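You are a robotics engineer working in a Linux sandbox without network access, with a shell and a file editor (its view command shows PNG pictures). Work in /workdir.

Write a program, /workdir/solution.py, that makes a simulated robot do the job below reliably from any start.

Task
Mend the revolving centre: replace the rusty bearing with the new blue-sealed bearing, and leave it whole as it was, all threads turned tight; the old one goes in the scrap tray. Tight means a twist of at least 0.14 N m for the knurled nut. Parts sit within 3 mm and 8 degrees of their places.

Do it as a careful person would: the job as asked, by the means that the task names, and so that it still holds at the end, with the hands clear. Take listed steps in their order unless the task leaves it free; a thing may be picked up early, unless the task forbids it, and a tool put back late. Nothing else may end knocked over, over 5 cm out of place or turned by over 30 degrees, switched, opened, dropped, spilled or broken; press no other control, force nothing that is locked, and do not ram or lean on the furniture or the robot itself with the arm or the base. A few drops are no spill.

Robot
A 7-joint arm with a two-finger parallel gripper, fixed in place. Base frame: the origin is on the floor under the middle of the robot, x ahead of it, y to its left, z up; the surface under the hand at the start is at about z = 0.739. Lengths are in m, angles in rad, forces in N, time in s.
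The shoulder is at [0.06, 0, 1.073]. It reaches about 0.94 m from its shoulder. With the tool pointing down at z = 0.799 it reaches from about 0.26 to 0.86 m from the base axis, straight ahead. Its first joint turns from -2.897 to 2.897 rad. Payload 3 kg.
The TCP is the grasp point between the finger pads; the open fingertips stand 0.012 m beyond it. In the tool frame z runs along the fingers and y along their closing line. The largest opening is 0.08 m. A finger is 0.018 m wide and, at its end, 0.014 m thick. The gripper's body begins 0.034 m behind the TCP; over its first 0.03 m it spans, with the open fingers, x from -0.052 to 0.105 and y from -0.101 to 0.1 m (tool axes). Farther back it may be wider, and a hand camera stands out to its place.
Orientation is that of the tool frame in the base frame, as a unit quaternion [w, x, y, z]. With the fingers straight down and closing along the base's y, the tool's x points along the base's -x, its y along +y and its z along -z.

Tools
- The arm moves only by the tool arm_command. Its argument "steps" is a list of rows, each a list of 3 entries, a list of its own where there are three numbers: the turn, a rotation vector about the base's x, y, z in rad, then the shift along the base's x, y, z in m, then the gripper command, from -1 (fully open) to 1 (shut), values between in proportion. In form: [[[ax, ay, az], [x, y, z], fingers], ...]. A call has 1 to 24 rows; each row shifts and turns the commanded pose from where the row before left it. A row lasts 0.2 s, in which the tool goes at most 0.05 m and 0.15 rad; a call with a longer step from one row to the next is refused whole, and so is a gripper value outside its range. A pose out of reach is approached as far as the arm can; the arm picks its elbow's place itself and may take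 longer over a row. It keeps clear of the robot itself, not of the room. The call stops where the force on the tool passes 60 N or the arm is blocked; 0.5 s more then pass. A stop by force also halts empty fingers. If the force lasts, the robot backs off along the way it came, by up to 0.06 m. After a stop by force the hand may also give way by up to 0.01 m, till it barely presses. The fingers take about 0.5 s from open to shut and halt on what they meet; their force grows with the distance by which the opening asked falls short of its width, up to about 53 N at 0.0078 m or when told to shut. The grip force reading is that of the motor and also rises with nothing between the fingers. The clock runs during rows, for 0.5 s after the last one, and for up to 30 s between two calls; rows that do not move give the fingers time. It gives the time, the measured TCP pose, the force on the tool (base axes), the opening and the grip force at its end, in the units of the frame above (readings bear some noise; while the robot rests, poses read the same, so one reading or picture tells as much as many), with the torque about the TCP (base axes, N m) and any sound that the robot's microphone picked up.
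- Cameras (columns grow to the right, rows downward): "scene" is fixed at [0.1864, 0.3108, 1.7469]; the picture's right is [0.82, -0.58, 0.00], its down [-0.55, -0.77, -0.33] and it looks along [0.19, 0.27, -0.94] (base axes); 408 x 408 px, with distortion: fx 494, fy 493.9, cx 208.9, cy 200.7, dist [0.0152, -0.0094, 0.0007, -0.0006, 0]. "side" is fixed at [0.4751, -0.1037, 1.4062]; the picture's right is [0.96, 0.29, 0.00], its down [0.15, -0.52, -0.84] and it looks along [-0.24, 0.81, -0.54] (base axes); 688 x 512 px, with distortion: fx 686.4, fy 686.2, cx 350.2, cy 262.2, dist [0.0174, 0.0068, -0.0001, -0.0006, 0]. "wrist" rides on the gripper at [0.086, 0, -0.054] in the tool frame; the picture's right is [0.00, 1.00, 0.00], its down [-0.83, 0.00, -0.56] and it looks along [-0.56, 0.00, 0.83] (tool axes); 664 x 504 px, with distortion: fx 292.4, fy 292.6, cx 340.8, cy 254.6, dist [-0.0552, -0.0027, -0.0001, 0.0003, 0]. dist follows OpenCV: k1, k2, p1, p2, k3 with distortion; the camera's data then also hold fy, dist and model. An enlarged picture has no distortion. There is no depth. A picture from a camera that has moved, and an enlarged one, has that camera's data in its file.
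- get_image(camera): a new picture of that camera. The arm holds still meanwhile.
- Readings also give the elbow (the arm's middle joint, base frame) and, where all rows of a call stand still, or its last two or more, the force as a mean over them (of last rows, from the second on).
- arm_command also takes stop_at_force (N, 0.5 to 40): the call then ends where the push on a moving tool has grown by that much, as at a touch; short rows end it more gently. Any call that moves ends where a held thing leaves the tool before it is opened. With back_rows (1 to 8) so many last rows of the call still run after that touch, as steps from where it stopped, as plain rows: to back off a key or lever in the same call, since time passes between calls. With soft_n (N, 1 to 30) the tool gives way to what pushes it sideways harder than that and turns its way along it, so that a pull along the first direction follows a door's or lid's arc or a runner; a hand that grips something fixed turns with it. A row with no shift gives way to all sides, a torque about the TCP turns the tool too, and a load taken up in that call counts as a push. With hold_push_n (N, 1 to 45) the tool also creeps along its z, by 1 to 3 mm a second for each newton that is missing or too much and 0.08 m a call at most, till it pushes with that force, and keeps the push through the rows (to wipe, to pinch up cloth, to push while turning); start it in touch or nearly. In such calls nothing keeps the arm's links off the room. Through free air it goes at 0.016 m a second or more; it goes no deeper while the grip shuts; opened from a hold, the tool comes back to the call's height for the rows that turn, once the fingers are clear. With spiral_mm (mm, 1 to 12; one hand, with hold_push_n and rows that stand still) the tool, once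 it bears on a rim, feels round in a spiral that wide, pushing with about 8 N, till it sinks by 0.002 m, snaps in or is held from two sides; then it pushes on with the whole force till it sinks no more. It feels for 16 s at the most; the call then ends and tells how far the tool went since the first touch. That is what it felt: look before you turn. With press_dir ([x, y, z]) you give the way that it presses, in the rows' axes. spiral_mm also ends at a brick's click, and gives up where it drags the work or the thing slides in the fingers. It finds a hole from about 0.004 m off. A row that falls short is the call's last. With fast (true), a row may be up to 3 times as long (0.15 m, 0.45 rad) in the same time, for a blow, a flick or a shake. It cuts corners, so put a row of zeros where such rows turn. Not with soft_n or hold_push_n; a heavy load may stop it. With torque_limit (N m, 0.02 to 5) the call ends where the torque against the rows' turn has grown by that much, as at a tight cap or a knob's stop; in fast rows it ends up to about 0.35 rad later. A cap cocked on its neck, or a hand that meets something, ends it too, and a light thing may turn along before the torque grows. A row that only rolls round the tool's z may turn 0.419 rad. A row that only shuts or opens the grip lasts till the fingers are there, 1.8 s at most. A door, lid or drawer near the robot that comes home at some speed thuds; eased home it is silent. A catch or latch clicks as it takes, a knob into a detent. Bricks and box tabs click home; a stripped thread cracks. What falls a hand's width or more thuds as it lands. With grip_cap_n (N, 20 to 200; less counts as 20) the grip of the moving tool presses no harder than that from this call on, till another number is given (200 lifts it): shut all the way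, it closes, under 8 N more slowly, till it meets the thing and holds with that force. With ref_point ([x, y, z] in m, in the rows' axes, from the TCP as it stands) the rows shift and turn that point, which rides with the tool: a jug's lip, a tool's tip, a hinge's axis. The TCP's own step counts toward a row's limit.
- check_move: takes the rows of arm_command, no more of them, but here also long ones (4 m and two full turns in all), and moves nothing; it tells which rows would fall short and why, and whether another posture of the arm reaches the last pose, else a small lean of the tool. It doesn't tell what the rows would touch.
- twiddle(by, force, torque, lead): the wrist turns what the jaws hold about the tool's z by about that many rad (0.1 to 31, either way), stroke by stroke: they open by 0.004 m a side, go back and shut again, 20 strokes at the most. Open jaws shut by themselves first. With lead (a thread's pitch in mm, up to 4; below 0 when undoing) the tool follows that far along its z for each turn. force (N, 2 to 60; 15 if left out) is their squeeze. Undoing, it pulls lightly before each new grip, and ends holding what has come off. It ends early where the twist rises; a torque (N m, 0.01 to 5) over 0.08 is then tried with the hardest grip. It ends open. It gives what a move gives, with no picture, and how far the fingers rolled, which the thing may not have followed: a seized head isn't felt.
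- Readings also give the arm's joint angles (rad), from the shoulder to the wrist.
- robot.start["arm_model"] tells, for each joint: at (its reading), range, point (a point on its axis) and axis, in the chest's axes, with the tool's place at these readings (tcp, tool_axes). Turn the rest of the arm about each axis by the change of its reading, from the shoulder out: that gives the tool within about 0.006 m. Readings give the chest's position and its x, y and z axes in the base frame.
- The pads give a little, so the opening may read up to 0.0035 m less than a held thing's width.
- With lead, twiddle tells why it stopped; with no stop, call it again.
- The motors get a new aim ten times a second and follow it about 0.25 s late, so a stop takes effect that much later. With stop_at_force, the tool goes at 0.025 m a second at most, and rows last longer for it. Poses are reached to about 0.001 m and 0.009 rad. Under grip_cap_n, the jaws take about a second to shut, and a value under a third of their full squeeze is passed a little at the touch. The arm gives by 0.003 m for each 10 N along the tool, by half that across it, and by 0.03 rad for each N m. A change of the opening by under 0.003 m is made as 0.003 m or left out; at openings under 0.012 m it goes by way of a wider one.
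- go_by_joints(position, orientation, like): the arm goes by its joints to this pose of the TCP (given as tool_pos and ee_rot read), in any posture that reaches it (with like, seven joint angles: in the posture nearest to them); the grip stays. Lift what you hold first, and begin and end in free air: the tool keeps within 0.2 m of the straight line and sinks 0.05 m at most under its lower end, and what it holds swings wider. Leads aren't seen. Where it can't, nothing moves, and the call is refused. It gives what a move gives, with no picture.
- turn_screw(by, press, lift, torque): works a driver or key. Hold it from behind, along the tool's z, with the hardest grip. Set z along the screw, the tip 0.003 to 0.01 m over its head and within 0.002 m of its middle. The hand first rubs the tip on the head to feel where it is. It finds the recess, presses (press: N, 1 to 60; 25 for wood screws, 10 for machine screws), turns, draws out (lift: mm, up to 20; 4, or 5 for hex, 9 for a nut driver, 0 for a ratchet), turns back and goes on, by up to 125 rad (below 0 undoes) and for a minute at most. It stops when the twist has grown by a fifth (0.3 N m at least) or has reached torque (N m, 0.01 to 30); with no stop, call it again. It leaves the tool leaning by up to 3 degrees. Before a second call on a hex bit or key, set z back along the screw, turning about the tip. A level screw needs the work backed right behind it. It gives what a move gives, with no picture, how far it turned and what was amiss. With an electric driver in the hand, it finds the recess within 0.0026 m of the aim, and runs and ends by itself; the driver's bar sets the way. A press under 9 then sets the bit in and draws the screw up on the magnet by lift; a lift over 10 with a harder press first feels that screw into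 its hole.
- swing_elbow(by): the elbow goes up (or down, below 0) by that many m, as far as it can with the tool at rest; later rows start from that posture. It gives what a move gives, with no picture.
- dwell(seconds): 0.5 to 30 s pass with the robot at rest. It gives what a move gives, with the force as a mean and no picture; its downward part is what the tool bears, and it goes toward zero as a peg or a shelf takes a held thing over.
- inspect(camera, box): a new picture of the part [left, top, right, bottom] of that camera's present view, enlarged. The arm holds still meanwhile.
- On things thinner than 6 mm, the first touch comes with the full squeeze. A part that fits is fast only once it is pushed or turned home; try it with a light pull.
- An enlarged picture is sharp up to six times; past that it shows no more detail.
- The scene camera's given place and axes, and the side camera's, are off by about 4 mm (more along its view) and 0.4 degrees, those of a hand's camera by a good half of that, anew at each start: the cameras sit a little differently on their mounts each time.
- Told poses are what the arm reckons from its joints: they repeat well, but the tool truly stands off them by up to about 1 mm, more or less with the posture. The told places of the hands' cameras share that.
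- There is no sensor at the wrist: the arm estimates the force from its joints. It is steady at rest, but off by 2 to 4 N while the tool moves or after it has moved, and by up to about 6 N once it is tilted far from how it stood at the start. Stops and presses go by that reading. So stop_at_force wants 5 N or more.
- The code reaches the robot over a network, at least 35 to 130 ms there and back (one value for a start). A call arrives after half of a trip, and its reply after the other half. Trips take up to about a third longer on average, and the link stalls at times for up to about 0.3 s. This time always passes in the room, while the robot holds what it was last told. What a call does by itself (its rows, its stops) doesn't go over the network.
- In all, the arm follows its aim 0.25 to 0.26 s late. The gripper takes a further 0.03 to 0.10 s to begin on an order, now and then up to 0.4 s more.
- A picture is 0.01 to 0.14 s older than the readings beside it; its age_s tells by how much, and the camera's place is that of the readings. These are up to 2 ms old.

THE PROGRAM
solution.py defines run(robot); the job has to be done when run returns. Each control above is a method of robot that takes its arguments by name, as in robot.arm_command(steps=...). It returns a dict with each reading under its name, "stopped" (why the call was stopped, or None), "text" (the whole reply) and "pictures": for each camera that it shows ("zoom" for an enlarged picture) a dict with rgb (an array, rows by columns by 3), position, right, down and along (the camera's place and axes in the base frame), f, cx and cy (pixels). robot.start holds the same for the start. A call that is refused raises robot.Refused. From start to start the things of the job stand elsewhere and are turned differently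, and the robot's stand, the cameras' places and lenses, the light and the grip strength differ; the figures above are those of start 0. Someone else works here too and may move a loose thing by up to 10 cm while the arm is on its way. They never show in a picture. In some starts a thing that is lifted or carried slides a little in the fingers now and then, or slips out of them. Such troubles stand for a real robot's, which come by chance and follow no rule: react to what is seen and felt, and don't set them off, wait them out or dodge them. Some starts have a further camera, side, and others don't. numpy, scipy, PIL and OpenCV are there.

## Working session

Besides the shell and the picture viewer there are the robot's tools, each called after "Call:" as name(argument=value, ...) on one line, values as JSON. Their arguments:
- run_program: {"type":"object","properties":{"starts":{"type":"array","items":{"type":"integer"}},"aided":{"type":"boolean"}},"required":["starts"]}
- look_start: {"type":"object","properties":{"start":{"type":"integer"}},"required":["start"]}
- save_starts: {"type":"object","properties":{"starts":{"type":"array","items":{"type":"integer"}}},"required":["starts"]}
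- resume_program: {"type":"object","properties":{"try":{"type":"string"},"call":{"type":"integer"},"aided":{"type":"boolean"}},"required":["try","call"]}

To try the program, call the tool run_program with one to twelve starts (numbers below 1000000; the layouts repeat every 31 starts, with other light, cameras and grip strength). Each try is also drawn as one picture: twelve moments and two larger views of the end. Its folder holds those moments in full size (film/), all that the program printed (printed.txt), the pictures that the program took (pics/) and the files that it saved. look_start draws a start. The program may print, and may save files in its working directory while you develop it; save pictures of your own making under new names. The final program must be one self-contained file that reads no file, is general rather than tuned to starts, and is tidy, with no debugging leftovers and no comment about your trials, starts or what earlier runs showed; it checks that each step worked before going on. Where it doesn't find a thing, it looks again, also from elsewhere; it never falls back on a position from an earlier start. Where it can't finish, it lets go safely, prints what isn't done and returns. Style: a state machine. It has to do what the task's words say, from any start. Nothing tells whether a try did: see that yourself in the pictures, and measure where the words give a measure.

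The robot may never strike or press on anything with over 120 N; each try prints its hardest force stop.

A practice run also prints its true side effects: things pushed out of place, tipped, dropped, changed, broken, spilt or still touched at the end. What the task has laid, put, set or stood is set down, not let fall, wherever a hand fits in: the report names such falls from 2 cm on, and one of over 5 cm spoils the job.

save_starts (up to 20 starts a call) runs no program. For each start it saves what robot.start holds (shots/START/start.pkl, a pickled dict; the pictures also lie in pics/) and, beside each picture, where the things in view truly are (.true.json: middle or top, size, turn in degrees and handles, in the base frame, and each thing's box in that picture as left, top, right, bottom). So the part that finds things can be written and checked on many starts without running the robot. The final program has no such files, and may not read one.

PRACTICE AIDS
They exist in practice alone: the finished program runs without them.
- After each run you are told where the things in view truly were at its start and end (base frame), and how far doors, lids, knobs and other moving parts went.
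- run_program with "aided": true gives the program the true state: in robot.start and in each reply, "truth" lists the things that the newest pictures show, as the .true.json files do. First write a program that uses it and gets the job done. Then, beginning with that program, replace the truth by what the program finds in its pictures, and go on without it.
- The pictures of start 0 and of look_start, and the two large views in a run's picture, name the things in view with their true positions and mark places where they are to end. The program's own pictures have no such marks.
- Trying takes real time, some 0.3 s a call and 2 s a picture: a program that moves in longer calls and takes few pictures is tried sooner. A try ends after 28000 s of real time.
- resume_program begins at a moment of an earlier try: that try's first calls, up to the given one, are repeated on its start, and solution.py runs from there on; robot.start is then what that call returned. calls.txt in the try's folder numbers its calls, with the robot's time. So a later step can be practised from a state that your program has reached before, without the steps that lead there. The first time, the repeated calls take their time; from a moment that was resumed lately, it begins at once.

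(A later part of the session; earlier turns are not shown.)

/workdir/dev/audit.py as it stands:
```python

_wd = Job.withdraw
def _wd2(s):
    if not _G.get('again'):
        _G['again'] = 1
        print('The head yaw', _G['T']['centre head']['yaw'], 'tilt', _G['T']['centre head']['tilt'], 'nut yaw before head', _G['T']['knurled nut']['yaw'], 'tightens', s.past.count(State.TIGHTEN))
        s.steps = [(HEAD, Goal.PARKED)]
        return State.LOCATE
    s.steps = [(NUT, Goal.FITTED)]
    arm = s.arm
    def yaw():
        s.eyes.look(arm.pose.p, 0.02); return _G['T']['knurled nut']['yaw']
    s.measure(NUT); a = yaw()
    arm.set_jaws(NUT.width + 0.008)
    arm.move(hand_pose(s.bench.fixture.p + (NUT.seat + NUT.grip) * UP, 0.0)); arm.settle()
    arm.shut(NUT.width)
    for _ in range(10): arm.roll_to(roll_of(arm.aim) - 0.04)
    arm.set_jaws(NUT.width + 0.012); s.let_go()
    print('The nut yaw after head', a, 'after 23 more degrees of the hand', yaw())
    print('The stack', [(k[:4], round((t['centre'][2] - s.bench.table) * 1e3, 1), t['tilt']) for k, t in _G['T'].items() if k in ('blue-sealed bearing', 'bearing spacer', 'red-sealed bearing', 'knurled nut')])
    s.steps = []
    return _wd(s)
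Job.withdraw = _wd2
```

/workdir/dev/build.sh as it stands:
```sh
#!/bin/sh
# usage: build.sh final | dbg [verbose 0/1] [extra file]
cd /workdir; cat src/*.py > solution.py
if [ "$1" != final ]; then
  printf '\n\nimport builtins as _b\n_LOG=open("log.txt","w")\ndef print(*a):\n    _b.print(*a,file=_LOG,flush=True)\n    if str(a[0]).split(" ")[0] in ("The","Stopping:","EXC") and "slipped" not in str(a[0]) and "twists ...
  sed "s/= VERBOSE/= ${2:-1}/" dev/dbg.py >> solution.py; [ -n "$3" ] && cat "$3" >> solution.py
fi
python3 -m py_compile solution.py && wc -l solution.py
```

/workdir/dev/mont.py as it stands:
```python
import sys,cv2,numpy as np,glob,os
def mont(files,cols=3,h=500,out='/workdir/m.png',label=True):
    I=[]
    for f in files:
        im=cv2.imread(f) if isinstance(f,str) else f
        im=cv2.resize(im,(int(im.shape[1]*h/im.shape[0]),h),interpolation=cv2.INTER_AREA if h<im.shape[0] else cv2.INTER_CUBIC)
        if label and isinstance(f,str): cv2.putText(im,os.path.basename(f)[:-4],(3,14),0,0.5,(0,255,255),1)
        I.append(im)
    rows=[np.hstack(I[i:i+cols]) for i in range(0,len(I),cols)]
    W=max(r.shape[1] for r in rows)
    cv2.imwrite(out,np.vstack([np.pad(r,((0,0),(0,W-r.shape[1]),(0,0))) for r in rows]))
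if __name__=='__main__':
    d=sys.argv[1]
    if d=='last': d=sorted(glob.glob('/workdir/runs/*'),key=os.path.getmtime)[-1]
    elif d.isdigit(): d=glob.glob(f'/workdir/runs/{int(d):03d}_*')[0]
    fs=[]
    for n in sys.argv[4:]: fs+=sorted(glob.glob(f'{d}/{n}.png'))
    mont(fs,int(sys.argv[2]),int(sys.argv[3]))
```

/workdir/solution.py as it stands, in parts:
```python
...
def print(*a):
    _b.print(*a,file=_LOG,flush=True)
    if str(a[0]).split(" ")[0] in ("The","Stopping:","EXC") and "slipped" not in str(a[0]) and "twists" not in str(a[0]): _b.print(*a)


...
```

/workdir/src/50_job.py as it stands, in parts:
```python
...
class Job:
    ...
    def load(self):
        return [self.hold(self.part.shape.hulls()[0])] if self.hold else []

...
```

Call:
run_program(starts=[1000,1002,1004,1009,1012,1017,1020,1024,1028,1030,1032,1033], aided=true)

```text
start 1000: the program ran to its end; ended at 600 s after 442 calls; force stops 0; side effects: none; picture: runs/039_start1000/film.png
truly, at the start (base frame, m): blue-sealed bearing middle [0.424, 0.691, 0.739], turned -31.0 degrees; centre head middle [0.335, 0.677, 0.841], turned -32.0 degrees; scrap top [0.609, 0.55, 0.739], turned -32.0 degrees
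truly, at the end (base frame, m): blue-sealed bearing middle [0.335, 0.677, 0.806], turned -13.0 degrees; bearing spacer middle [0.335, 0.677, 0.82], turned -32.0 degrees; red-sealed bearing middle [0.335, 0.677, 0.833], turned -32.0 degrees; centre head middle [0.255, 0.538, 0.774], turned -30.0 degrees; knurled nut middle [0.335, 0.677, 0.845], turned 43.0 degrees; rusty bearing middle [0.615, 0.555, 0.745], turned -55.0 degrees; scrap top [0.609, 0.55, 0.739], turned -32.0 degrees; scrap tray middle [0.609, 0.55, 0.751], turned -32.0 degrees
The head yaw -33.0 tilt 0 nut yaw before head 43.0 tightens 2
The nut yaw after head 43.0 after 23 more degrees of the hand 43.0
The stack [('blue', np.float64(71.7), 0), ('bear', np.float64(85.7), 0), ('red-', np.float64(98.7), 0), ('knur', np.float64(110.7), 0)]
The revolving centre is mended.

start 1002: the program ran to its end; ended at 597 s after 436 calls; force stops 0; side effects: none; picture: runs/039_start1002/film.png
truly, at the start (base frame, m): blue-sealed bearing middle [0.418, 0.422, 0.737], turned -34.0 degrees; centre head middle [0.454, 0.663, 0.839], turned -60.0 degrees; scrap top [0.562, 0.508, 0.737], turned 102.0 degrees
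truly, at the end (base frame, m): blue-sealed bearing middle [0.454, 0.663, 0.804], turned -23.0 degrees; bearing spacer middle [0.454, 0.663, 0.818], turned -73.0 degrees; red-sealed bearing middle [0.454, 0.663, 0.831], turned -62.0 degrees; centre head middle [0.295, 0.642, 0.772], turned -31.0 degrees; knurled nut middle [0.454, 0.663, 0.843], turned 55.0 degrees; rusty bearing middle [0.565, 0.507, 0.743], turned -74.0 degrees; scrap top [0.562, 0.508, 0.737], turned 102.0 degrees; scrap tray middle [0.562, 0.508, 0.749], turned 102.0 degrees
The head yaw -42.0 tilt 0 nut yaw before head 55.0 tightens 2
The nut yaw after head 55.0 after 23 more degrees of the hand 55.0
The stack [('blue', np.float64(72.4), 0), ('bear', np.float64(86.4), 0), ('red-', np.float64(99.4), 0), ('knur', np.float64(111.4), 0)]
The revolving centre is mended.

start 1004: the program ran to its end; ended at 639 s after 429 calls; force stops 0; side effects: none; picture: runs/039_start1004/film.png
truly, at the start (base frame, m): blue-sealed bearing middle [0.255, 0.653, 0.743], turned -156.0 degrees; centre head middle [0.252, 0.762, 0.844], turned -35.0 degrees; scrap top [0.52, 0.622, 0.743], turned -35.0 degrees
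truly, at the end (base frame, m): blue-sealed bearing middle [0.252, 0.762, 0.81], turned -153.0 degrees; bearing spacer middle [0.252, 0.762, 0.824], turned -28.0 degrees; red-sealed bearing middle [0.252, 0.762, 0.837], turned -33.0 degrees; centre head middle [0.151, 0.642, 0.777], turned -27.0 degrees; knurled nut middle [0.252, 0.762, 0.848], turned 75.0 degrees; rusty bearing middle [0.522, 0.628, 0.749], turned -57.0 degrees; scrap top [0.52, 0.622, 0.743], turned -35.0 degrees; scrap tray middle [0.52, 0.622, 0.754], turned -35.0 degrees
The head yaw -34.0 tilt 0 nut yaw before head 75.0 tightens 2
The nut yaw after head 75.0 after 23 more degrees of the hand 75.0
The stack [('blue', np.float64(73.2), 0), ('bear', np.float64(87.2), 0), ('red-', np.float64(100.2), 0), ('knur', np.float64(111.2), 0)]
The revolving centre is mended.

start 1009: the program ran to its end; ended at 616 s after 443 calls; force stops 0; side effects: none; picture: runs/039_start1009/film.png
truly, at the start (base frame, m): blue-sealed bearing middle [0.139, 0.841, 0.739], turned -137.0 degrees; centre head middle [0.107, 0.774, 0.84], turned -32.0 degrees; scrap top [0.383, 0.65, 0.739], turned -32.0 degrees
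truly, at the end (base frame, m): blue-sealed bearing middle [0.107, 0.774, 0.806], turned -57.0 degrees; bearing spacer middle [0.107, 0.774, 0.82], turned -28.0 degrees; red-sealed bearing middle [0.107, 0.774, 0.833], turned -32.0 degrees; centre head middle [0.026, 0.634, 0.773], turned -28.0 degrees; knurled nut middle [0.107, 0.774, 0.844], turned -171.0 degrees; rusty bearing middle [0.386, 0.652, 0.745], turned -52.0 degrees; scrap top [0.383, 0.65, 0.739], turned -32.0 degrees; scrap tray middle [0.383, 0.65, 0.75], turned -32.0 degrees
The head yaw -34.0 tilt 0 nut yaw before head -171.0 tightens 2
The nut yaw after head -171.0 after 23 more degrees of the hand -171.0
The stack [('blue', np.float64(72.5), 0), ('bear', np.float64(86.5), 0), ('red-', np.float64(99.5), 0), ('knur', np.float64(110.5), 0)]
The revolving centre is mended.

start 1012: the program ran to its end; ended at 653 s after 465 calls; force stops 0; side effects: none; picture: runs/039_start1012/film.png
truly, at the start (base frame, m): blue-sealed bearing middle [0.346, 0.624, 0.752], turned 69.0 degrees; centre head middle [0.321, 0.753, 0.853], turned -41.0 degrees; scrap top [0.574, 0.586, 0.752], turned -41.0 degrees
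truly, at the end (base frame, m): blue-sealed bearing middle [0.321, 0.753, 0.819], turned 80.0 degrees; bearing spacer middle [0.321, 0.752, 0.833], turned -40.0 degrees; red-sealed bearing middle [0.321, 0.752, 0.846], turned -42.0 degrees; centre head middle [0.24, 0.613, 0.786], turned -35.0 degrees; knurled nut middle [0.321, 0.753, 0.857], turned 84.0 degrees; rusty bearing middle [0.581, 0.594, 0.758], turned -63.0 degrees; scrap top [0.574, 0.586, 0.752], turned -41.0 degrees; scrap tray middle [0.574, 0.586, 0.763], turned -41.0 degrees
The head yaw -38.0 tilt 0 nut yaw before head 84.0 tightens 2
The nut yaw after head 84.0 after 23 more degrees of the hand 84.0
The stack [('blue', np.float64(71.9), 0), ('bear', np.float64(85.9), 0), ('red-', np.float64(98.9), 0), ('knur', np.float64(109.9), 0)]
The revolving centre is mended.

start 1017: the program ran to its end; ended at 622 s after 449 calls; force stops 0; side effects: none; picture: runs/039_start1017/film.png
truly, at the start (base frame, m): blue-sealed bearing middle [0.384, 0.597, 0.738], turned -61.0 degrees; centre head middle [0.295, 0.662, 0.84], turned -38.0 degrees; scrap top [0.556, 0.51, 0.738], turned -38.0 degrees
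truly, at the end (base frame, m): blue-sealed bearing middle [0.295, 0.662, 0.805], turned -86.0 degrees; bearing spacer middle [0.294, 0.661, 0.819], turned -48.0 degrees; red-sealed bearing middle [0.294, 0.662, 0.832], turned -38.0 degrees; centre head middle [0.236, 0.522, 0.773], turned -33.0 degrees; knurled nut middle [0.295, 0.662, 0.844], turned 83.0 degrees; rusty bearing middle [0.559, 0.51, 0.744], turned -64.0 degrees; scrap top [0.556, 0.51, 0.738], turned -38.0 degrees; scrap tray middle [0.556, 0.51, 0.75], turned -38.0 degrees
The head yaw -34.0 tilt 0 nut yaw before head 83.0 tightens 2
The nut yaw after head 83.0 after 23 more degrees of the hand 83.0
The stack [('blue', np.float64(72.2), 0), ('bear', np.float64(86.2), 0), ('red-', np.float64(99.2), 0), ('knur', np.float64(111.2), 0)]
The revolving centre is mended.

start 1020: the program ran to its end; ended at 670 s after 462 calls; force stops 0; side effects: none; picture: runs/039_start1020/film.png
truly, at the start (base frame, m): blue-sealed bearing middle [0.534, 0.397, 0.739], turned 17.0 degrees; centre head middle [0.578, 0.491, 0.84], turned -77.0 degrees; scrap top [0.684, 0.207, 0.739], turned -77.0 degrees
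truly, at the end (base frame, m): blue-sealed bearing middle [0.578, 0.491, 0.806], turned 23.0 degrees; bearing spacer middle [0.578, 0.491, 0.82], turned -84.0 degrees; red-sealed bearing middle [0.578, 0.491, 0.833], turned -88.0 degrees; centre head middle [0.436, 0.429, 0.773], turned -61.0 degrees; knurled nut middle [0.578, 0.491, 0.844], turned 137.0 degrees; rusty bearing middle [0.688, 0.205, 0.745], turned -107.0 degrees; scrap top [0.684, 0.207, 0.739], turned -77.0 degrees; scrap tray middle [0.684, 0.207, 0.75], turned -77.0 degrees; centre leaflet middle [0.813, 0.509, 0.866], turned -85.0 degrees
The head yaw -79.0 tilt 0 nut yaw before head 137.0 tightens 2
The nut yaw after head 137.0 after 23 more degrees of the hand 137.0
The stack [('blue', np.float64(72.2), 0), ('bear', np.float64(86.2), 0), ('red-', np.float64(99.2), 0), ('knur', np.float64(110.2), 0)]
The revolving centre is mended.

start 1024: the program ran to its end; ended at 613 s after 440 calls; force stops 0; side effects: none; picture: runs/039_start1024/film.png
truly, at the start (base frame, m): blue-sealed bearing middle [0.606, 0.299, 0.75], turned 157.0 degrees; centre head middle [0.508, 0.579, 0.851], turned -56.0 degrees; scrap top [0.588, 0.463, 0.75], turned 20.0 degrees
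truly, at the end (base frame, m): blue-sealed bearing middle [0.508, 0.579, 0.817], turned -180.0 degrees; bearing spacer middle [0.508, 0.579, 0.831], turned -57.0 degrees; red-sealed bearing middle [0.508, 0.579, 0.844], turned -57.0 degrees; centre head middle [0.347, 0.599, 0.784], turned -44.0 degrees; knurled nut middle [0.508, 0.579, 0.855], turned 179.0 degrees; rusty bearing middle [0.592, 0.464, 0.756], turned -39.0 degrees; scrap top [0.588, 0.463, 0.75], turned 20.0 degrees; scrap tray middle [0.588, 0.463, 0.761], turned 20.0 degrees; centre leaflet middle [0.739, 0.627, 0.876], turned -53.0 degrees
The head yaw -56.0 tilt 0 nut yaw before head 179.0 tightens 2
The nut yaw after head 179.0 after 23 more degrees of the hand 179.0
The stack [('blue', np.float64(72.9), 0), ('bear', np.float64(86.9), 0), ('red-', np.float64(99.9), 0), ('knur', np.float64(110.9), 0)]
The revolving centre is mended.

start 1028: the program ran to its end; ended at 613 s after 443 calls; force stops 0; side effects: none; picture: runs/039_start1028/film.png
truly, at the start (base frame, m): blue-sealed bearing middle [0.36, 0.683, 0.743], turned -170.0 degrees; centre head middle [0.234, 0.767, 0.845], turned -40.0 degrees; scrap top [0.489, 0.605, 0.743], turned -40.0 degrees
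truly, at the end (base frame, m): blue-sealed bearing middle [0.234, 0.767, 0.81], turned -157.0 degrees; bearing spacer middle [0.234, 0.767, 0.824], turned -37.0 degrees; red-sealed bearing middle [0.234, 0.767, 0.837], turned 90.0 degrees; centre head middle [0.094, 0.707, 0.778], turned -34.0 degrees; knurled nut middle [0.234, 0.767, 0.849], turned 38.0 degrees; rusty bearing middle [0.491, 0.605, 0.749], turned -63.0 degrees; scrap top [0.489, 0.605, 0.743], turned -40.0 degrees; scrap tray middle [0.489, 0.605, 0.755], turned -40.0 degrees
The head yaw -44.0 tilt 0 nut yaw before head 38.0 tightens 2
The nut yaw after head 38.0 after 23 more degrees of the hand 38.0
The stack [('blue', np.float64(72.2), 0), ('bear', np.float64(86.2), 0), ('red-', np.float64(99.2), 180), ('knur', np.float64(111.2), 0)]
The revolving centre is mended.

start 1030: the program ran to its end; ended at 657 s after 447 calls; force stops 0; side effects: none; picture: runs/039_start1030/film.png
truly, at the start (base frame, m): blue-sealed bearing middle [0.647, 0.337, 0.752], turned 20.0 degrees; centre head middle [0.598, 0.447, 0.853], turned -76.0 degrees; scrap top [0.482, 0.325, 0.752], turned -16.0 degrees; scrap tray middle [0.482, 0.325, 0.763], turned -16.0 degrees
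truly, at the end (base frame, m): blue-sealed bearing middle [0.598, 0.447, 0.819], turned -4.0 degrees; bearing spacer middle [0.598, 0.447, 0.833], turned -76.0 degrees; red-sealed bearing middle [0.598, 0.447, 0.846], turned -76.0 degrees; centre head middle [0.458, 0.506, 0.786], turned -64.0 degrees; knurled nut middle [0.598, 0.447, 0.857], turned 42.0 degrees; rusty bearing middle [0.483, 0.323, 0.758], turned -79.0 degrees; scrap top [0.482, 0.325, 0.752], turned -16.0 degrees; scrap tray middle [0.482, 0.325, 0.763], turned -16.0 degrees
The head yaw -76.0 tilt 0 nut yaw before head 42.0 tightens 2
The nut yaw after head 42.0 after 23 more degrees of the hand 42.0
The stack [('blue', np.float64(73.3), 0), ('bear', np.float64(87.3), 0), ('red-', np.float64(100.3), 0), ('knur', np.float64(111.3), 0)]
The revolving centre is mended.

start 1032: the program ran to its end; ended at 661 s after 466 calls; force stops 0; side effects: none; picture: runs/039_start1032/film.png
truly, at the start (base frame, m): blue-sealed bearing middle [0.483, 0.502, 0.751], turned -134.0 degrees; centre head middle [0.452, 0.606, 0.852], turned -54.0 degrees; scrap top [0.553, 0.366, 0.751], turned 155.0 degrees
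truly, at the end (base frame, m): blue-sealed bearing middle [0.452, 0.606, 0.818], turned -149.0 degrees; bearing spacer middle [0.452, 0.606, 0.832], turned -60.0 degrees; red-sealed bearing middle [0.452, 0.606, 0.845], turned -54.0 degrees; centre head middle [0.292, 0.565, 0.785], turned -43.0 degrees; knurled nut middle [0.452, 0.606, 0.856], turned -19.0 degrees; rusty bearing middle [0.552, 0.365, 0.757], turned -75.0 degrees; scrap top [0.553, 0.366, 0.751], turned 155.0 degrees; scrap tray middle [0.553, 0.366, 0.762], turned 155.0 degrees; centre leaflet middle [0.671, 0.649, 0.878], turned -57.0 degrees
The head yaw -54.0 tilt 0 nut yaw before head -19.0 tightens 2
The nut yaw after head -19.0 after 23 more degrees of the hand -19.0
The stack [('blue', np.float64(73.0), 0), ('bear', np.float64(87.0), 0), ('red-', np.float64(100.0), 0), ('knur', np.float64(111.0), 0)]
The revolving centre is mended.

start 1033: the program ran to its end; ended at 613 s after 446 calls; force stops 0; side effects: none; picture: runs/039_start1033/film.png
truly, at the start (base frame, m): blue-sealed bearing middle [0.418, 0.422, 0.737], turned -34.0 degrees; centre head middle [0.454, 0.662, 0.839], turned -60.0 degrees; scrap top [0.562, 0.508, 0.737], turned 102.0 degrees
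truly, at the end (base frame, m): blue-sealed bearing middle [0.455, 0.662, 0.804], turned -23.0 degrees; bearing spacer middle [0.454, 0.662, 0.818], turned -60.0 degrees; red-sealed bearing middle [0.454, 0.663, 0.831], turned -60.0 degrees; centre head middle [0.294, 0.602, 0.772], turned -52.0 degrees; knurled nut middle [0.454, 0.662, 0.843], turned 65.0 degrees; rusty bearing middle [0.567, 0.506, 0.743], turned -74.0 degrees; scrap top [0.562, 0.508, 0.737], turned 102.0 degrees; scrap tray middle [0.562, 0.508, 0.749], turned 102.0 degrees
The head yaw -61.0 tilt 0 nut yaw before head 65.0 tightens 2
The nut yaw after head 65.0 after 23 more degrees of the hand 65.0
The stack [('blue', np.float64(72.1), 0), ('bear', np.float64(86.1), 0), ('red-', np.float64(99.1), 0), ('knur', np.float64(111.1), 0)]
The revolving centre is mended.
```

```bash
cd /workdir && grep -n "^[A-Z_]* t=.*red-sealed" runs/039_start1028/log.txt | cut -c1-170; grep "fit v" runs/039_start1028/log.txt | grep "match_on_spindle" | cut -c1-150 | head -20; python3 - <<'E'
import json,glob,collections
c=collections.Counter()
for d in glob.glob('shots/*'):
    s=set()
    for f in glob.glob(d+'/**/*.true.json',recursive=True):
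        j=json.load(open(f)); L=j if isinstance(j,list) else j.get('things',[])
        for t in L:
            if 'blue' in t['name']: s.add(t.get('tilt'))
    c.update(s)
print(c)
E
```

```text
107:LOCATE t=132 c=87 cpu=8 red-sealed bearing PARKED true [-0.1  0.2 99.5] tilt 0 @121
110:GRIP t=134 c=89 cpu=8 red-sealed bearing PARKED true [ 0.1  0.1 99.5] tilt 0 @134
116:PULL_OFF t=140 c=94 cpu=9 red-sealed bearing PARKED true [ 0.1  0.1 99.5] tilt 0 @140
124:SET_DOWN t=149 c=101 cpu=9 red-sealed bearing PARKED true [  0.1   0.1 123.5] tilt 0 @149
126:SLIPPED t=152 c=102 cpu=9 red-sealed bearing PARKED true [ -39.9 -175.9    5.5] tilt 0 @152
128:LET_GO t=152 c=102 cpu=9 red-sealed bearing PARKED true [ -39.9 -175.9    5.5] tilt 0 @152
131:LOCATE t=154 c=104 cpu=9 red-sealed bearing PARKED true [ -38.9 -174.9    4.5] tilt 0 @154
271:LOCATE t=299 c=217 cpu=17 red-sealed bearing FITTED true [ -38.7 -174.7    4.2] tilt 0 @279
275:GRIP t=304 c=220 cpu=18 red-sealed bearing FITTED true [ -38.7 -174.7    4.2] tilt 0 @304
280:OFFER_UP t=309 c=224 cpu=18 red-sealed bearing FITTED true [ -38.7 -174.7    4.2] tilt 0 @309
282:SLIPPED t=312 c=225 cpu=18 red-sealed bearing FITTED true [ -46.7 -100.7    4.2] tilt 180 @312
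284:LET_GO t=312 c=225 cpu=18 red-sealed bearing FITTED true [ -46.7 -100.7    4.2] tilt 180 @312
287:LOCATE t=314 c=227 cpu=18 red-sealed bearing FITTED true [ -46.7 -100.7    4.2] tilt 180 @314
291:SEARCH t=317 c=230 cpu=19 red-sealed bearing FITTED true [ -46.7 -100.7    4.2] tilt 180 @317
302:LOCATE t=321 c=238 cpu=27 red-sealed bearing FITTED true [ -46.7 -100.7    4.2] tilt 180 @321
306:GRIP t=335 c=241 cpu=28 red-sealed bearing FITTED true [ -46.7 -100.7    4.2] tilt 180 @335
313:OFFER_UP t=341 c=247 cpu=28 red-sealed bearing FITTED true [ -47.7 -100.7    4.2] tilt 180 @341
318:PRESS_HOME t=348 c=251 cpu=29 red-sealed bearing FITTED true [ -0.7   0.3 110.2] tilt 180 @348
327:LET_GO t=359 c=259 cpu=29 red-sealed bearing FITTED true [ 0.3  0.3 99.2] tilt 180 @359
331:LOCATE t=362 c=262 cpu=29 red-sealed bearing FITTED true [ 0.3  0.3 99.2] tilt 180 @362
   fit v7 match_on_spindle 0.78 mid [  0.2   0.2 108.1] tilt 0.0 tool [ -0.    1.7 105.3] true [  0.1   0.4 108.3] tilt 0 @15 cpu 0.3
   fit v11 match_on_spindle 0.76 mid [ -0.5   0.5 111.9] tilt 0.0 tool [ 0.2  0.6 35.2] true [ -0.1   0.2 111.5] tilt 0 @44 cpu 0.2
   fit v11 match_on_spindle 0.74 mid [ -0.4   0.2 112.3] tilt 0.0 tool [ 0.5  0.5 34.9] true [ -0.1   0.2 111.5] tilt 0 @44 cpu 0.2
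   fit v15 match_on_spindle 0.85 mid [ -0.4   0.1 100.1] tilt 0.0 tool [-0.7  0.7 37.9] true [-0.1  0.2 99.5] tilt 0 @134 cpu 0.2
   fit v18 match_on_spindle 0.88 mid [-0.3 -0.2 87.5] tilt 0.0 tool [-0.5  0.2 53.2] true [ 0.1  0.1 86.5] tilt 0 @158 cpu 0.2
   fit v22 match_on_spindle 0.84 mid [-0.  -0.2 72.9] tilt 0.0 tool [-0.9  0.3 65.1] true [ 0.3  0.2 72.2] tilt 0 @188 cpu 0.3
   fit v31 match_on_spindle 0.88 mid [ 0.1  0.3 73. ] tilt 0.4 tool [-0.5 -0.3 66.5] true [ 0.3  0.3 72.2] tilt 0 @266 cpu 0.3
   fit v35 match_on_spindle 0.93 mid [-0.1  0.2 87. ] tilt 0.2 tool [-0.4  0.5 53.3] true [ 0.3  0.3 86.2] tilt 0 @299 cpu 0.2
   fit v48 match_on_spindle 0.85 mid [ -0.2   0.5 100.2] tilt 0.5 tool [-0.3 -0.2 38.1] true [ 0.3  0.3 99.2] tilt 180 @363 cpu 0.2
   fit v52 match_on_spindle 0.79 mid [  0.1   0.4 117.5] tilt 0.4 tool [-0.3  0.1 38.2] true [  0.3   0.3 117.2] tilt 0 @387 cpu 0.2
   fit v52 match_on_spindle 0.77 mid [  0.    0.1 117.8] tilt 0.0 tool [-0.1  0.1 37.9] true [  0.3   0.3 117.2] tilt 0 @387 cpu 0.2
   fit v53 match_on_spindle 0.75 mid [  0.1   0.1 111.5] tilt 0.4 tool [-0.1  0.  38.8] true [  0.3   0.3 111.2] tilt 0 @481 cpu 0.2
   fit v53 match_on_spindle 0.75 mid [  0.    0.  111.6] tilt 0.0 tool [-0.1  0.1 38.7] true [  0.3   0.3 111.2] tilt 0 @481 cpu 0.1
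   fit v54 match_on_spindle 0.75 mid [  0.1   0.  111.6] tilt 0.6 tool [-0.3 -0.1 37.3] true [  0.3   0.3 111.2] tilt 0 @506 cpu 0.2
   fit v54 match_on_spindle 0.73 mid [  0.1   0.  111.6] tilt 0.0 tool [-0.4 -0.  37.3] true [  0.3   0.3 111.2] tilt 0 @506 cpu 0.1
   fit v55 match_on_spindle 0.77 mid [ -0.2   0.1 111.7] tilt 0.5 tool [-0.5 -0.2 37.2] true [  0.3   0.3 111.2] tilt 0 @530 cpu 0.2
   fit v55 match_on_spindle 0.76 mid [ -0.2   0.1 111.7] tilt 0.0 tool [-0.5 -0.3 37.2] true [  0.3   0.3 111.2] tilt 0 @530 cpu 0.2
   fit v59 match_on_spindle 0.83 mid [ -0.2   0.1 107.2] tilt 0.1 tool [ -0.3  -0.2 105.1] true [  0.3   0.3 107.2] tilt 0 @558 cpu 0.2
   fit v62 match_on_spindle 0.76 mid [ -0.3  -0.1 107.3] tilt 0.1 tool [ -0.5  -0.1 105.3] true [  0.3   0.3 107.2] tilt 0 @566 cpu 0.2
   fit v66 match_on_spindle 0.77 mid [  0.1   0.1 111.7] tilt 0.6 tool [-0.9  0.1 36. ] true [  0.3   0.3 111.2] tilt 0 @593 cpu 0.2
Counter({0: 60})
```

```bash
cd /workdir && python3 - <<'E'
import pickle,cv2,sys
sys.path.insert(0,'dev')
from mont import mont
I=[cv2.imdecode(pickle.load(open(f'runs/039_start1028/v{n:03d}.pkl','rb'))['pic']['rgb'],1) for n in (15,48,46)]
mont(I,3,500)
E
```

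```text
(no output)
```

View /workdir/m.png

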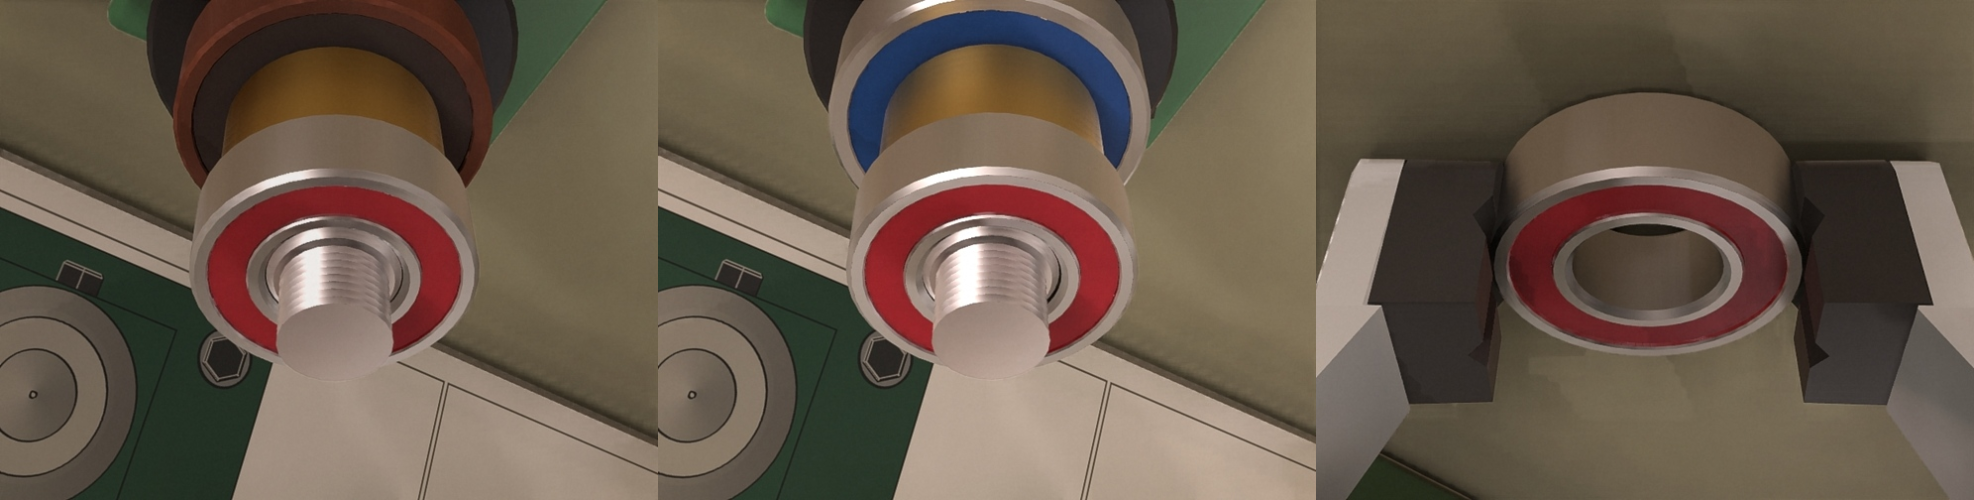

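```bash
cd /workdir && cp -r src /tmp/src_v6 && dev/build.sh final && grep -n "pickle\|open(\|builtins\|truth" solution.py; awk 'length>120' solution.py; cp solution.py /tmp/solution_final_b.py
```

```text
1486 solution.py
```

Call:
run_program(starts=[1036,1037,1038,1039,1040,1041,1042,1043,1044,1045,1046,1047], aided=false)

```text
start 1036: the program ran to its end; ended at 651 s after 448 calls; force stops 0; side effects: none; picture: runs/040_start1036/film.png
truly, at the start (base frame, m): blue-sealed bearing middle [0.215, 0.596, 0.742], turned 13.0 degrees; centre head middle [0.054, 0.706, 0.843], turned -8.0 degrees; scrap top [0.357, 0.706, 0.742], turned -8.0 degrees
truly, at the end (base frame, m): blue-sealed bearing middle [0.054, 0.707, 0.809], turned 25.0 degrees; centre head middle [0.054, 0.706, 0.843], turned -9.0 degrees; rusty bearing middle [0.357, 0.712, 0.748], turned -30.0 degrees; scrap top [0.357, 0.706, 0.742], turned -8.0 degrees; scrap tray middle [0.357, 0.706, 0.753], turned -8.0 degrees
The revolving centre is mended.

start 1037: the program ran to its end; ended at 575 s after 404 calls; force stops 0; side effects: none; picture: runs/040_start1037/film.png
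truly, at the start (base frame, m): blue-sealed bearing middle [0.42, 0.348, 0.755], turned 2.0 degrees; centre head middle [0.463, 0.552, 0.857], turned -59.0 degrees; scrap top [0.651, 0.315, 0.755], turned -59.0 degrees; scrap tray middle [0.651, 0.315, 0.767], turned -59.0 degrees
truly, at the end (base frame, m): blue-sealed bearing middle [0.463, 0.552, 0.822], turned 13.0 degrees; centre head middle [0.463, 0.552, 0.857], turned -60.0 degrees; rusty bearing middle [0.653, 0.315, 0.761], turned -85.0 degrees; scrap top [0.651, 0.315, 0.755], turned -59.0 degrees; scrap tray middle [0.651, 0.315, 0.767], turned -59.0 degrees
The revolving centre is mended.

start 1038: the program ran to its end; ended at 595 s after 399 calls; force stops 0; side effects: none; picture: runs/040_start1038/film.png
truly, at the start (base frame, m): blue-sealed bearing middle [0.215, 0.564, 0.748], turned -161.0 degrees; centre head middle [0.329, 0.716, 0.849], turned -48.0 degrees; scrap top [0.473, 0.611, 0.748], turned 94.0 degrees
truly, at the end (base frame, m): blue-sealed bearing middle [0.329, 0.716, 0.815], turned -162.0 degrees; centre head middle [0.328, 0.716, 0.849], turned -52.0 degrees; rusty bearing middle [0.478, 0.613, 0.754], turned -60.0 degrees; scrap top [0.473, 0.611, 0.748], turned 94.0 degrees; scrap tray middle [0.473, 0.611, 0.759], turned 94.0 degrees
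The revolving centre is mended.

start 1039: the program ran to its end; ended at 572 s after 403 calls; force stops 0; side effects: none; picture: runs/040_start1039/film.png
truly, at the start (base frame, m): blue-sealed bearing middle [0.717, -0.011, 0.752], turned 106.0 degrees; centre head middle [0.725, 0.174, 0.853], turned -102.0 degrees; scrap top [0.702, -0.128, 0.752], turned -102.0 degrees
truly, at the end (base frame, m): blue-sealed bearing middle [0.726, 0.174, 0.819], turned 65.0 degrees; centre head middle [0.725, 0.174, 0.853], turned -103.0 degrees; rusty bearing middle [0.705, -0.131, 0.758], turned -128.0 degrees; scrap top [0.702, -0.128, 0.752], turned -102.0 degrees; scrap tray middle [0.702, -0.128, 0.763], turned -102.0 degrees; centre leaflet middle [0.948, 0.005, 0.878], turned -98.0 degrees
The revolving centre is mended.

start 1040: the program ran to its end; ended at 625 s after 440 calls; force stops 0; side effects: none; picture: runs/040_start1040/film.png
truly, at the start (base frame, m): blue-sealed bearing middle [0.139, 0.841, 0.739], turned -137.0 degrees; centre head middle [0.107, 0.774, 0.84], turned -32.0 degrees; scrap top [0.383, 0.65, 0.739], turned -32.0 degrees
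truly, at the end (base frame, m): blue-sealed bearing middle [0.108, 0.774, 0.806], turned -177.0 degrees; centre head middle [0.108, 0.774, 0.84], turned -32.0 degrees; rusty bearing middle [0.387, 0.655, 0.745], turned -55.0 degrees; scrap top [0.383, 0.65, 0.739], turned -32.0 degrees; scrap tray middle [0.383, 0.65, 0.75], turned -32.0 degrees
The revolving centre is mended.

start 1041: the program ran to its end; ended at 560 s after 400 calls; force stops 0; side effects: none; picture: runs/040_start1041/film.png
truly, at the start (base frame, m): blue-sealed bearing middle [0.675, 0.303, 0.738], turned 143.0 degrees; centre head middle [0.615, 0.485, 0.839], turned -77.0 degrees; scrap top [0.53, 0.273, 0.738], turned -21.0 degrees
truly, at the end (base frame, m): thrust washer middle [0.615, 0.485, 0.796], turned -78.0 degrees; blue-sealed bearing middle [0.615, 0.485, 0.805], turned 152.0 degrees; centre head middle [0.616, 0.485, 0.839], turned -80.0 degrees; rusty bearing middle [0.531, 0.274, 0.744], turned -88.0 degrees; scrap top [0.53, 0.273, 0.738], turned -21.0 degrees; scrap tray middle [0.53, 0.273, 0.749], turned -21.0 degrees; centre leaflet middle [0.82, 0.454, 0.865], turned -86.0 degrees
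The revolving centre is mended.

start 1042: the program ran to its end; ended at 589 s after 392 calls; force stops 0; side effects: none; picture: runs/040_start1042/film.png
truly, at the start (base frame, m): blue-sealed bearing middle [0.244, 0.684, 0.745], turned 8.0 degrees; centre head middle [0.18, 0.756, 0.846], turned -34.0 degrees; scrap top [0.376, 0.638, 0.745], turned 102.0 degrees
truly, at the end (base frame, m): blue-sealed bearing middle [0.18, 0.756, 0.812], turned -45.0 degrees; centre head middle [0.18, 0.756, 0.846], turned -34.0 degrees; rusty bearing middle [0.377, 0.639, 0.751], turned -52.0 degrees; scrap top [0.376, 0.638, 0.745], turned 102.0 degrees; scrap tray middle [0.376, 0.638, 0.756], turned 102.0 degrees
The revolving centre is mended.

start 1043: the program ran to its end; ended at 572 s after 398 calls; force stops 0; side effects: none; picture: runs/040_start1043/film.png
truly, at the start (base frame, m): blue-sealed bearing middle [0.346, 0.624, 0.752], turned 69.0 degrees; centre head middle [0.321, 0.753, 0.853], turned -41.0 degrees; scrap top [0.574, 0.586, 0.752], turned -41.0 degrees
truly, at the end (base frame, m): blue-sealed bearing middle [0.321, 0.753, 0.819], turned 78.0 degrees; centre head middle [0.321, 0.753, 0.853], turned -41.0 degrees; rusty bearing middle [0.575, 0.587, 0.758], turned 8.0 degrees; scrap top [0.574, 0.586, 0.752], turned -41.0 degrees; scrap tray middle [0.574, 0.586, 0.763], turned -41.0 degrees
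The rusty bearing slipped out of the fingers.
The revolving centre is mended.

start 1044: the program ran to its end; ended at 576 s after 397 calls; force stops 0; side effects: none; picture: runs/040_start1044/film.png
truly, at the start (base frame, m): blue-sealed bearing middle [0.419, 0.67, 0.742], turned -98.0 degrees; centre head middle [0.301, 0.757, 0.843], turned -44.0 degrees; scrap top [0.545, 0.577, 0.742], turned -44.0 degrees
truly, at the end (base frame, m): blue-sealed bearing middle [0.302, 0.757, 0.809], turned -88.0 degrees; centre head middle [0.302, 0.757, 0.843], turned -43.0 degrees; rusty bearing middle [0.551, 0.584, 0.748], turned -66.0 degrees; scrap top [0.545, 0.577, 0.742], turned -44.0 degrees; scrap tray middle [0.545, 0.577, 0.753], turned -44.0 degrees
The revolving centre is mended.

start 1045: the program ran to its end; ended at 541 s after 397 calls; force stops 0; side effects: none; picture: runs/040_start1045/film.png
truly, at the start (base frame, m): blue-sealed bearing middle [0.556, 0.32, 0.75], turned -159.0 degrees; centre head middle [0.587, 0.49, 0.851], turned -78.0 degrees; scrap top [0.664, 0.322, 0.75], turned -81.0 degrees
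truly, at the end (base frame, m): blue-sealed bearing middle [0.588, 0.49, 0.817], turned -149.0 degrees; centre head middle [0.588, 0.49, 0.851], turned -78.0 degrees; rusty bearing middle [0.667, 0.323, 0.756], turned -93.0 degrees; scrap top [0.664, 0.322, 0.75], turned -81.0 degrees; scrap tray middle [0.664, 0.322, 0.761], turned -81.0 degrees; centre leaflet middle [0.842, 0.43, 0.877], turned -84.0 degrees
The revolving centre is mended.

start 1046: the program ran to its end; ended at 550 s after 380 calls; force stops 0; side effects: none; picture: runs/040_start1046/film.png
truly, at the start (base frame, m): blue-sealed bearing middle [0.207, 0.521, 0.753], turned 163.0 degrees; centre head middle [0.233, 0.732, 0.855], turned -32.0 degrees; scrap top [0.39, 0.698, 0.753], turned 41.0 degrees
truly, at the end (base frame, m): blue-sealed bearing middle [0.233, 0.732, 0.82], turned 166.0 degrees; centre head middle [0.233, 0.732, 0.855], turned -32.0 degrees; rusty bearing middle [0.393, 0.699, 0.759], turned -15.0 degrees; scrap top [0.39, 0.698, 0.753], turned 41.0 degrees; scrap tray middle [0.39, 0.698, 0.765], turned 41.0 degrees
The revolving centre is mended.

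start 1047: the program ran to its end; ended at 586 s after 420 calls; force stops 0; side effects: none; picture: runs/040_start1047/film.png
truly, at the start (base frame, m): blue-sealed bearing middle [0.43, 0.44, 0.739], turned 108.0 degrees; centre head middle [0.432, 0.606, 0.84], turned -55.0 degrees; scrap top [0.639, 0.385, 0.739], turned -55.0 degrees
truly, at the end (base frame, m): blue-sealed bearing middle [0.433, 0.607, 0.806], turned 117.0 degrees; centre head middle [0.433, 0.606, 0.84], turned -54.0 degrees; rusty bearing middle [0.645, 0.387, 0.745], turned -80.0 degrees; scrap top [0.639, 0.385, 0.739], turned -55.0 degrees; scrap tray middle [0.639, 0.385, 0.75], turned -55.0 degrees
The revolving centre is mended.
```

Call:
run_program(starts=[1048,1049,1050,1051,1052,1053,1054,1055,1056,1057,1058,1059], aided=false)

```text
start 1048: the program ran to its end; ended at 613 s after 421 calls; force stops 0; side effects: none; picture: runs/041_start1048/film.png
truly, at the start (base frame, m): blue-sealed bearing middle [0.384, 0.597, 0.738], turned -61.0 degrees; centre head middle [0.295, 0.662, 0.84], turned -38.0 degrees; scrap top [0.556, 0.51, 0.738], turned -38.0 degrees
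truly, at the end (base frame, m): blue-sealed bearing middle [0.295, 0.662, 0.805], turned -86.0 degrees; centre head middle [0.295, 0.661, 0.84], turned -37.0 degrees; rusty bearing middle [0.559, 0.512, 0.744], turned -62.0 degrees; scrap top [0.556, 0.51, 0.738], turned -38.0 degrees; scrap tray middle [0.556, 0.51, 0.75], turned -38.0 degrees; centre leaflet middle [0.433, 0.858, 0.865], turned -36.0 degrees
The revolving centre is mended.

start 1049: the program ran to its end; ended at 603 s after 416 calls; force stops 0; side effects: none; picture: runs/041_start1049/film.png
truly, at the start (base frame, m): blue-sealed bearing middle [0.348, 0.759, 0.741], turned 49.0 degrees; centre head middle [0.155, 0.794, 0.842], turned -34.0 degrees; scrap top [0.425, 0.657, 0.741], turned -34.0 degrees
truly, at the end (base frame, m): blue-sealed bearing middle [0.156, 0.794, 0.808], turned 68.0 degrees; centre head middle [0.155, 0.794, 0.842], turned -35.0 degrees; rusty bearing middle [0.427, 0.661, 0.747], turned -57.0 degrees; scrap top [0.425, 0.657, 0.741], turned -34.0 degrees; scrap tray middle [0.425, 0.657, 0.752], turned -34.0 degrees
The revolving centre is mended.

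start 1050: the program ran to its end; ended at 1242 s after 926 calls; force stops 0; side effects: none; picture: runs/041_start1050/film.png
truly, at the start (base frame, m): blue-sealed bearing middle [0.597, 0.336, 0.75], turned -170.0 degrees; centre head middle [0.579, 0.547, 0.852], turned -42.0 degrees; scrap top [0.705, 0.309, 0.75], turned 50.0 degrees
truly, at the end (base frame, m): blue-sealed bearing middle [0.58, 0.547, 0.817], turned -111.0 degrees; centre head middle [0.58, 0.547, 0.852], turned -41.0 degrees; rusty bearing middle [0.704, 0.309, 0.756], turned -90.0 degrees; scrap top [0.705, 0.309, 0.75], turned 50.0 degrees; scrap tray middle [0.705, 0.309, 0.762], turned 50.0 degrees
The red-sealed bearing slipped out of the fingers.
The revolving centre is mended.

start 1051: the program ran to its end; ended at 615 s after 409 calls; force stops 0; side effects: none; picture: runs/041_start1051/film.png
truly, at the start (base frame, m): blue-sealed bearing middle [0.534, 0.397, 0.739], turned 17.0 degrees; centre head middle [0.578, 0.491, 0.84], turned -77.0 degrees; scrap top [0.684, 0.208, 0.739], turned -77.0 degrees
truly, at the end (base frame, m): blue-sealed bearing middle [0.578, 0.491, 0.806], turned 25.0 degrees; centre head middle [0.578, 0.491, 0.84], turned -79.0 degrees; rusty bearing middle [0.687, 0.206, 0.745], turned -102.0 degrees; scrap top [0.684, 0.208, 0.739], turned -77.0 degrees; scrap tray middle [0.684, 0.208, 0.75], turned -77.0 degrees; centre leaflet middle [0.813, 0.51, 0.866], turned -85.0 degrees
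The revolving centre is mended.

start 1052: the program ran to its end; ended at 561 s after 399 calls; force stops 0; side effects: none; picture: runs/041_start1052/film.png
truly, at the start (base frame, m): blue-sealed bearing middle [0.558, 0.378, 0.744], turned 123.0 degrees; centre head middle [0.686, 0.419, 0.846], turned -79.0 degrees; scrap top [0.78, 0.131, 0.744], turned -79.0 degrees
truly, at the end (base frame, m): blue-sealed bearing middle [0.686, 0.419, 0.811], turned 121.0 degrees; centre head middle [0.686, 0.419, 0.846], turned -79.0 degrees; rusty bearing middle [0.784, 0.131, 0.75], turned -103.0 degrees; scrap top [0.78, 0.131, 0.744], turned -79.0 degrees; scrap tray middle [0.78, 0.131, 0.756], turned -79.0 degrees
The revolving centre is mended.

start 1053: the program ran to its end; ended at 212 s after 155 calls; force stops 0; side effects: none; picture: runs/041_start1053/film.png
truly, at the start (base frame, m): blue-sealed bearing middle [0.41, 0.586, 0.741], turned 0.0 degrees; centre head middle [0.387, 0.699, 0.842], turned -42.0 degrees; scrap top [0.52, 0.649, 0.741], turned -40.0 degrees
truly, at the end (base frame, m): thrust washer middle [0.387, 0.699, 0.799], turned -42.0 degrees; blue-sealed bearing middle [0.41, 0.586, 0.741], turned 0.0 degrees; bearing spacer middle [0.449, 0.499, 0.743], turned -55.0 degrees; red-sealed bearing middle [0.367, 0.481, 0.74], turned -50.0 degrees; centre head middle [0.227, 0.699, 0.775], turned -30.0 degrees; knurled nut middle [0.288, 0.56, 0.741], turned 50.0 degrees; rusty bearing middle [0.387, 0.699, 0.831], turned -42.0 degrees; scrap top [0.52, 0.649, 0.741], turned -40.0 degrees; scrap tray middle [0.52, 0.649, 0.752], turned -40.0 degrees
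Stopping: there is no room to set the rusty bearing down
Not done: lay in the scrap tray the rusty bearing.
Not done: fit the blue-sealed bearing.
Not done: fit the spacer.
Not done: fit the red-sealed bearing.
Not done: fit the knurled nut.
Not done: fit the head.

start 1054: the program ran to its end; ended at 538 s after 392 calls; force stops 0; side effects: none; picture: runs/041_start1054/film.png
truly, at the start (base frame, m): blue-sealed bearing middle [0.473, 0.544, 0.745], turned 137.0 degrees; centre head middle [0.395, 0.627, 0.846], turned -53.0 degrees; scrap top [0.328, 0.523, 0.745], turned -44.0 degrees
truly, at the end (base frame, m): thrust washer middle [0.395, 0.627, 0.803], turned -53.0 degrees; blue-sealed bearing middle [0.395, 0.627, 0.812], turned 112.0 degrees; centre head middle [0.395, 0.628, 0.846], turned -59.0 degrees; rusty bearing middle [0.327, 0.523, 0.751], turned -51.0 degrees; scrap top [0.328, 0.523, 0.745], turned -44.0 degrees; scrap tray middle [0.328, 0.523, 0.756], turned -44.0 degrees
The red-sealed bearing slipped out of the fingers.
The revolving centre is mended.

start 1055: the program ran to its end; ended at 556 s after 393 calls; force stops 0; side effects: none; picture: runs/041_start1055/film.png
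truly, at the start (base frame, m): blue-sealed bearing middle [0.606, 0.299, 0.75], turned 157.0 degrees; centre head middle [0.508, 0.579, 0.851], turned -56.0 degrees; scrap top [0.588, 0.463, 0.75], turned 20.0 degrees
truly, at the end (base frame, m): blue-sealed bearing middle [0.508, 0.579, 0.817], turned -179.0 degrees; centre head middle [0.508, 0.579, 0.851], turned -54.0 degrees; rusty bearing middle [0.591, 0.463, 0.756], turned -39.0 degrees; scrap top [0.588, 0.463, 0.75], turned 20.0 degrees; scrap tray middle [0.588, 0.463, 0.761], turned 20.0 degrees; centre leaflet middle [0.739, 0.627, 0.876], turned -53.0 degrees
The revolving centre is mended.

start 1056: the program ran to its end; ended at 595 s after 410 calls; force stops 0; side effects: none; picture: runs/041_start1056/film.png
truly, at the start (base frame, m): blue-sealed bearing middle [0.499, 0.701, 0.745], turned -61.0 degrees; centre head middle [0.486, 0.581, 0.847], turned -56.0 degrees; scrap top [0.688, 0.356, 0.745], turned -56.0 degrees
truly, at the end (base frame, m): blue-sealed bearing middle [0.486, 0.581, 0.812], turned -65.0 degrees; centre head middle [0.486, 0.581, 0.847], turned -51.0 degrees; rusty bearing middle [0.69, 0.357, 0.751], turned -80.0 degrees; scrap top [0.688, 0.356, 0.745], turned -56.0 degrees; scrap tray middle [0.688, 0.356, 0.757], turned -56.0 degrees
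The revolving centre is mended.

start 1057: the program ran to its end; ended at 571 s after 396 calls; force stops 0; side effects: none; picture: runs/041_start1057/film.png
truly, at the start (base frame, m): blue-sealed bearing middle [0.393, -0.476, 0.74], turned -43.0 degrees; centre head middle [0.625, -0.358, 0.842], turned -140.0 degrees; scrap top [0.458, -0.332, 0.74], turned -103.0 degrees; scrap tray middle [0.458, -0.332, 0.752], turned -103.0 degrees
truly, at the end (base frame, m): thrust washer middle [0.625, -0.358, 0.799], turned -140.0 degrees; blue-sealed bearing middle [0.625, -0.358, 0.807], turned -21.0 degrees; centre head middle [0.625, -0.358, 0.842], turned -140.0 degrees; rusty bearing middle [0.458, -0.332, 0.746], turned -147.0 degrees; scrap top [0.458, -0.332, 0.74], turned -103.0 degrees; scrap tray middle [0.458, -0.332, 0.752], turned -103.0 degrees
The revolving centre is mended.

start 1058: the program ran to its end; ended at 589 s after 399 calls; force stops 0; side effects: none; picture: runs/041_start1058/film.png
truly, at the start (base frame, m): blue-sealed bearing middle [0.475, 0.527, 0.756], turned -157.0 degrees; centre head middle [0.422, 0.692, 0.857], turned -54.0 degrees; scrap top [0.631, 0.474, 0.756], turned -54.0 degrees
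truly, at the end (base frame, m): blue-sealed bearing middle [0.422, 0.692, 0.823], turned -147.0 degrees; centre head middle [0.421, 0.692, 0.857], turned -55.0 degrees; rusty bearing middle [0.637, 0.476, 0.762], turned -76.0 degrees; scrap top [0.631, 0.474, 0.756], turned -54.0 degrees; scrap tray middle [0.631, 0.474, 0.767], turned -54.0 degrees
The revolving centre is mended.

start 1059: the program ran to its end; ended at 569 s after 411 calls; force stops 0; side effects: none; picture: runs/041_start1059/film.png
truly, at the start (base frame, m): blue-sealed bearing middle [0.36, 0.683, 0.743], turned -170.0 degrees; centre head middle [0.234, 0.767, 0.845], turned -40.0 degrees; scrap top [0.489, 0.605, 0.743], turned -40.0 degrees
truly, at the end (base frame, m): blue-sealed bearing middle [0.234, 0.767, 0.81], turned -159.0 degrees; centre head middle [0.234, 0.767, 0.845], turned -47.0 degrees; rusty bearing middle [0.496, 0.611, 0.749], turned -63.0 degrees; scrap top [0.489, 0.605, 0.743], turned -40.0 degrees; scrap tray middle [0.489, 0.605, 0.755], turned -40.0 degrees
The revolving centre is mended.
```

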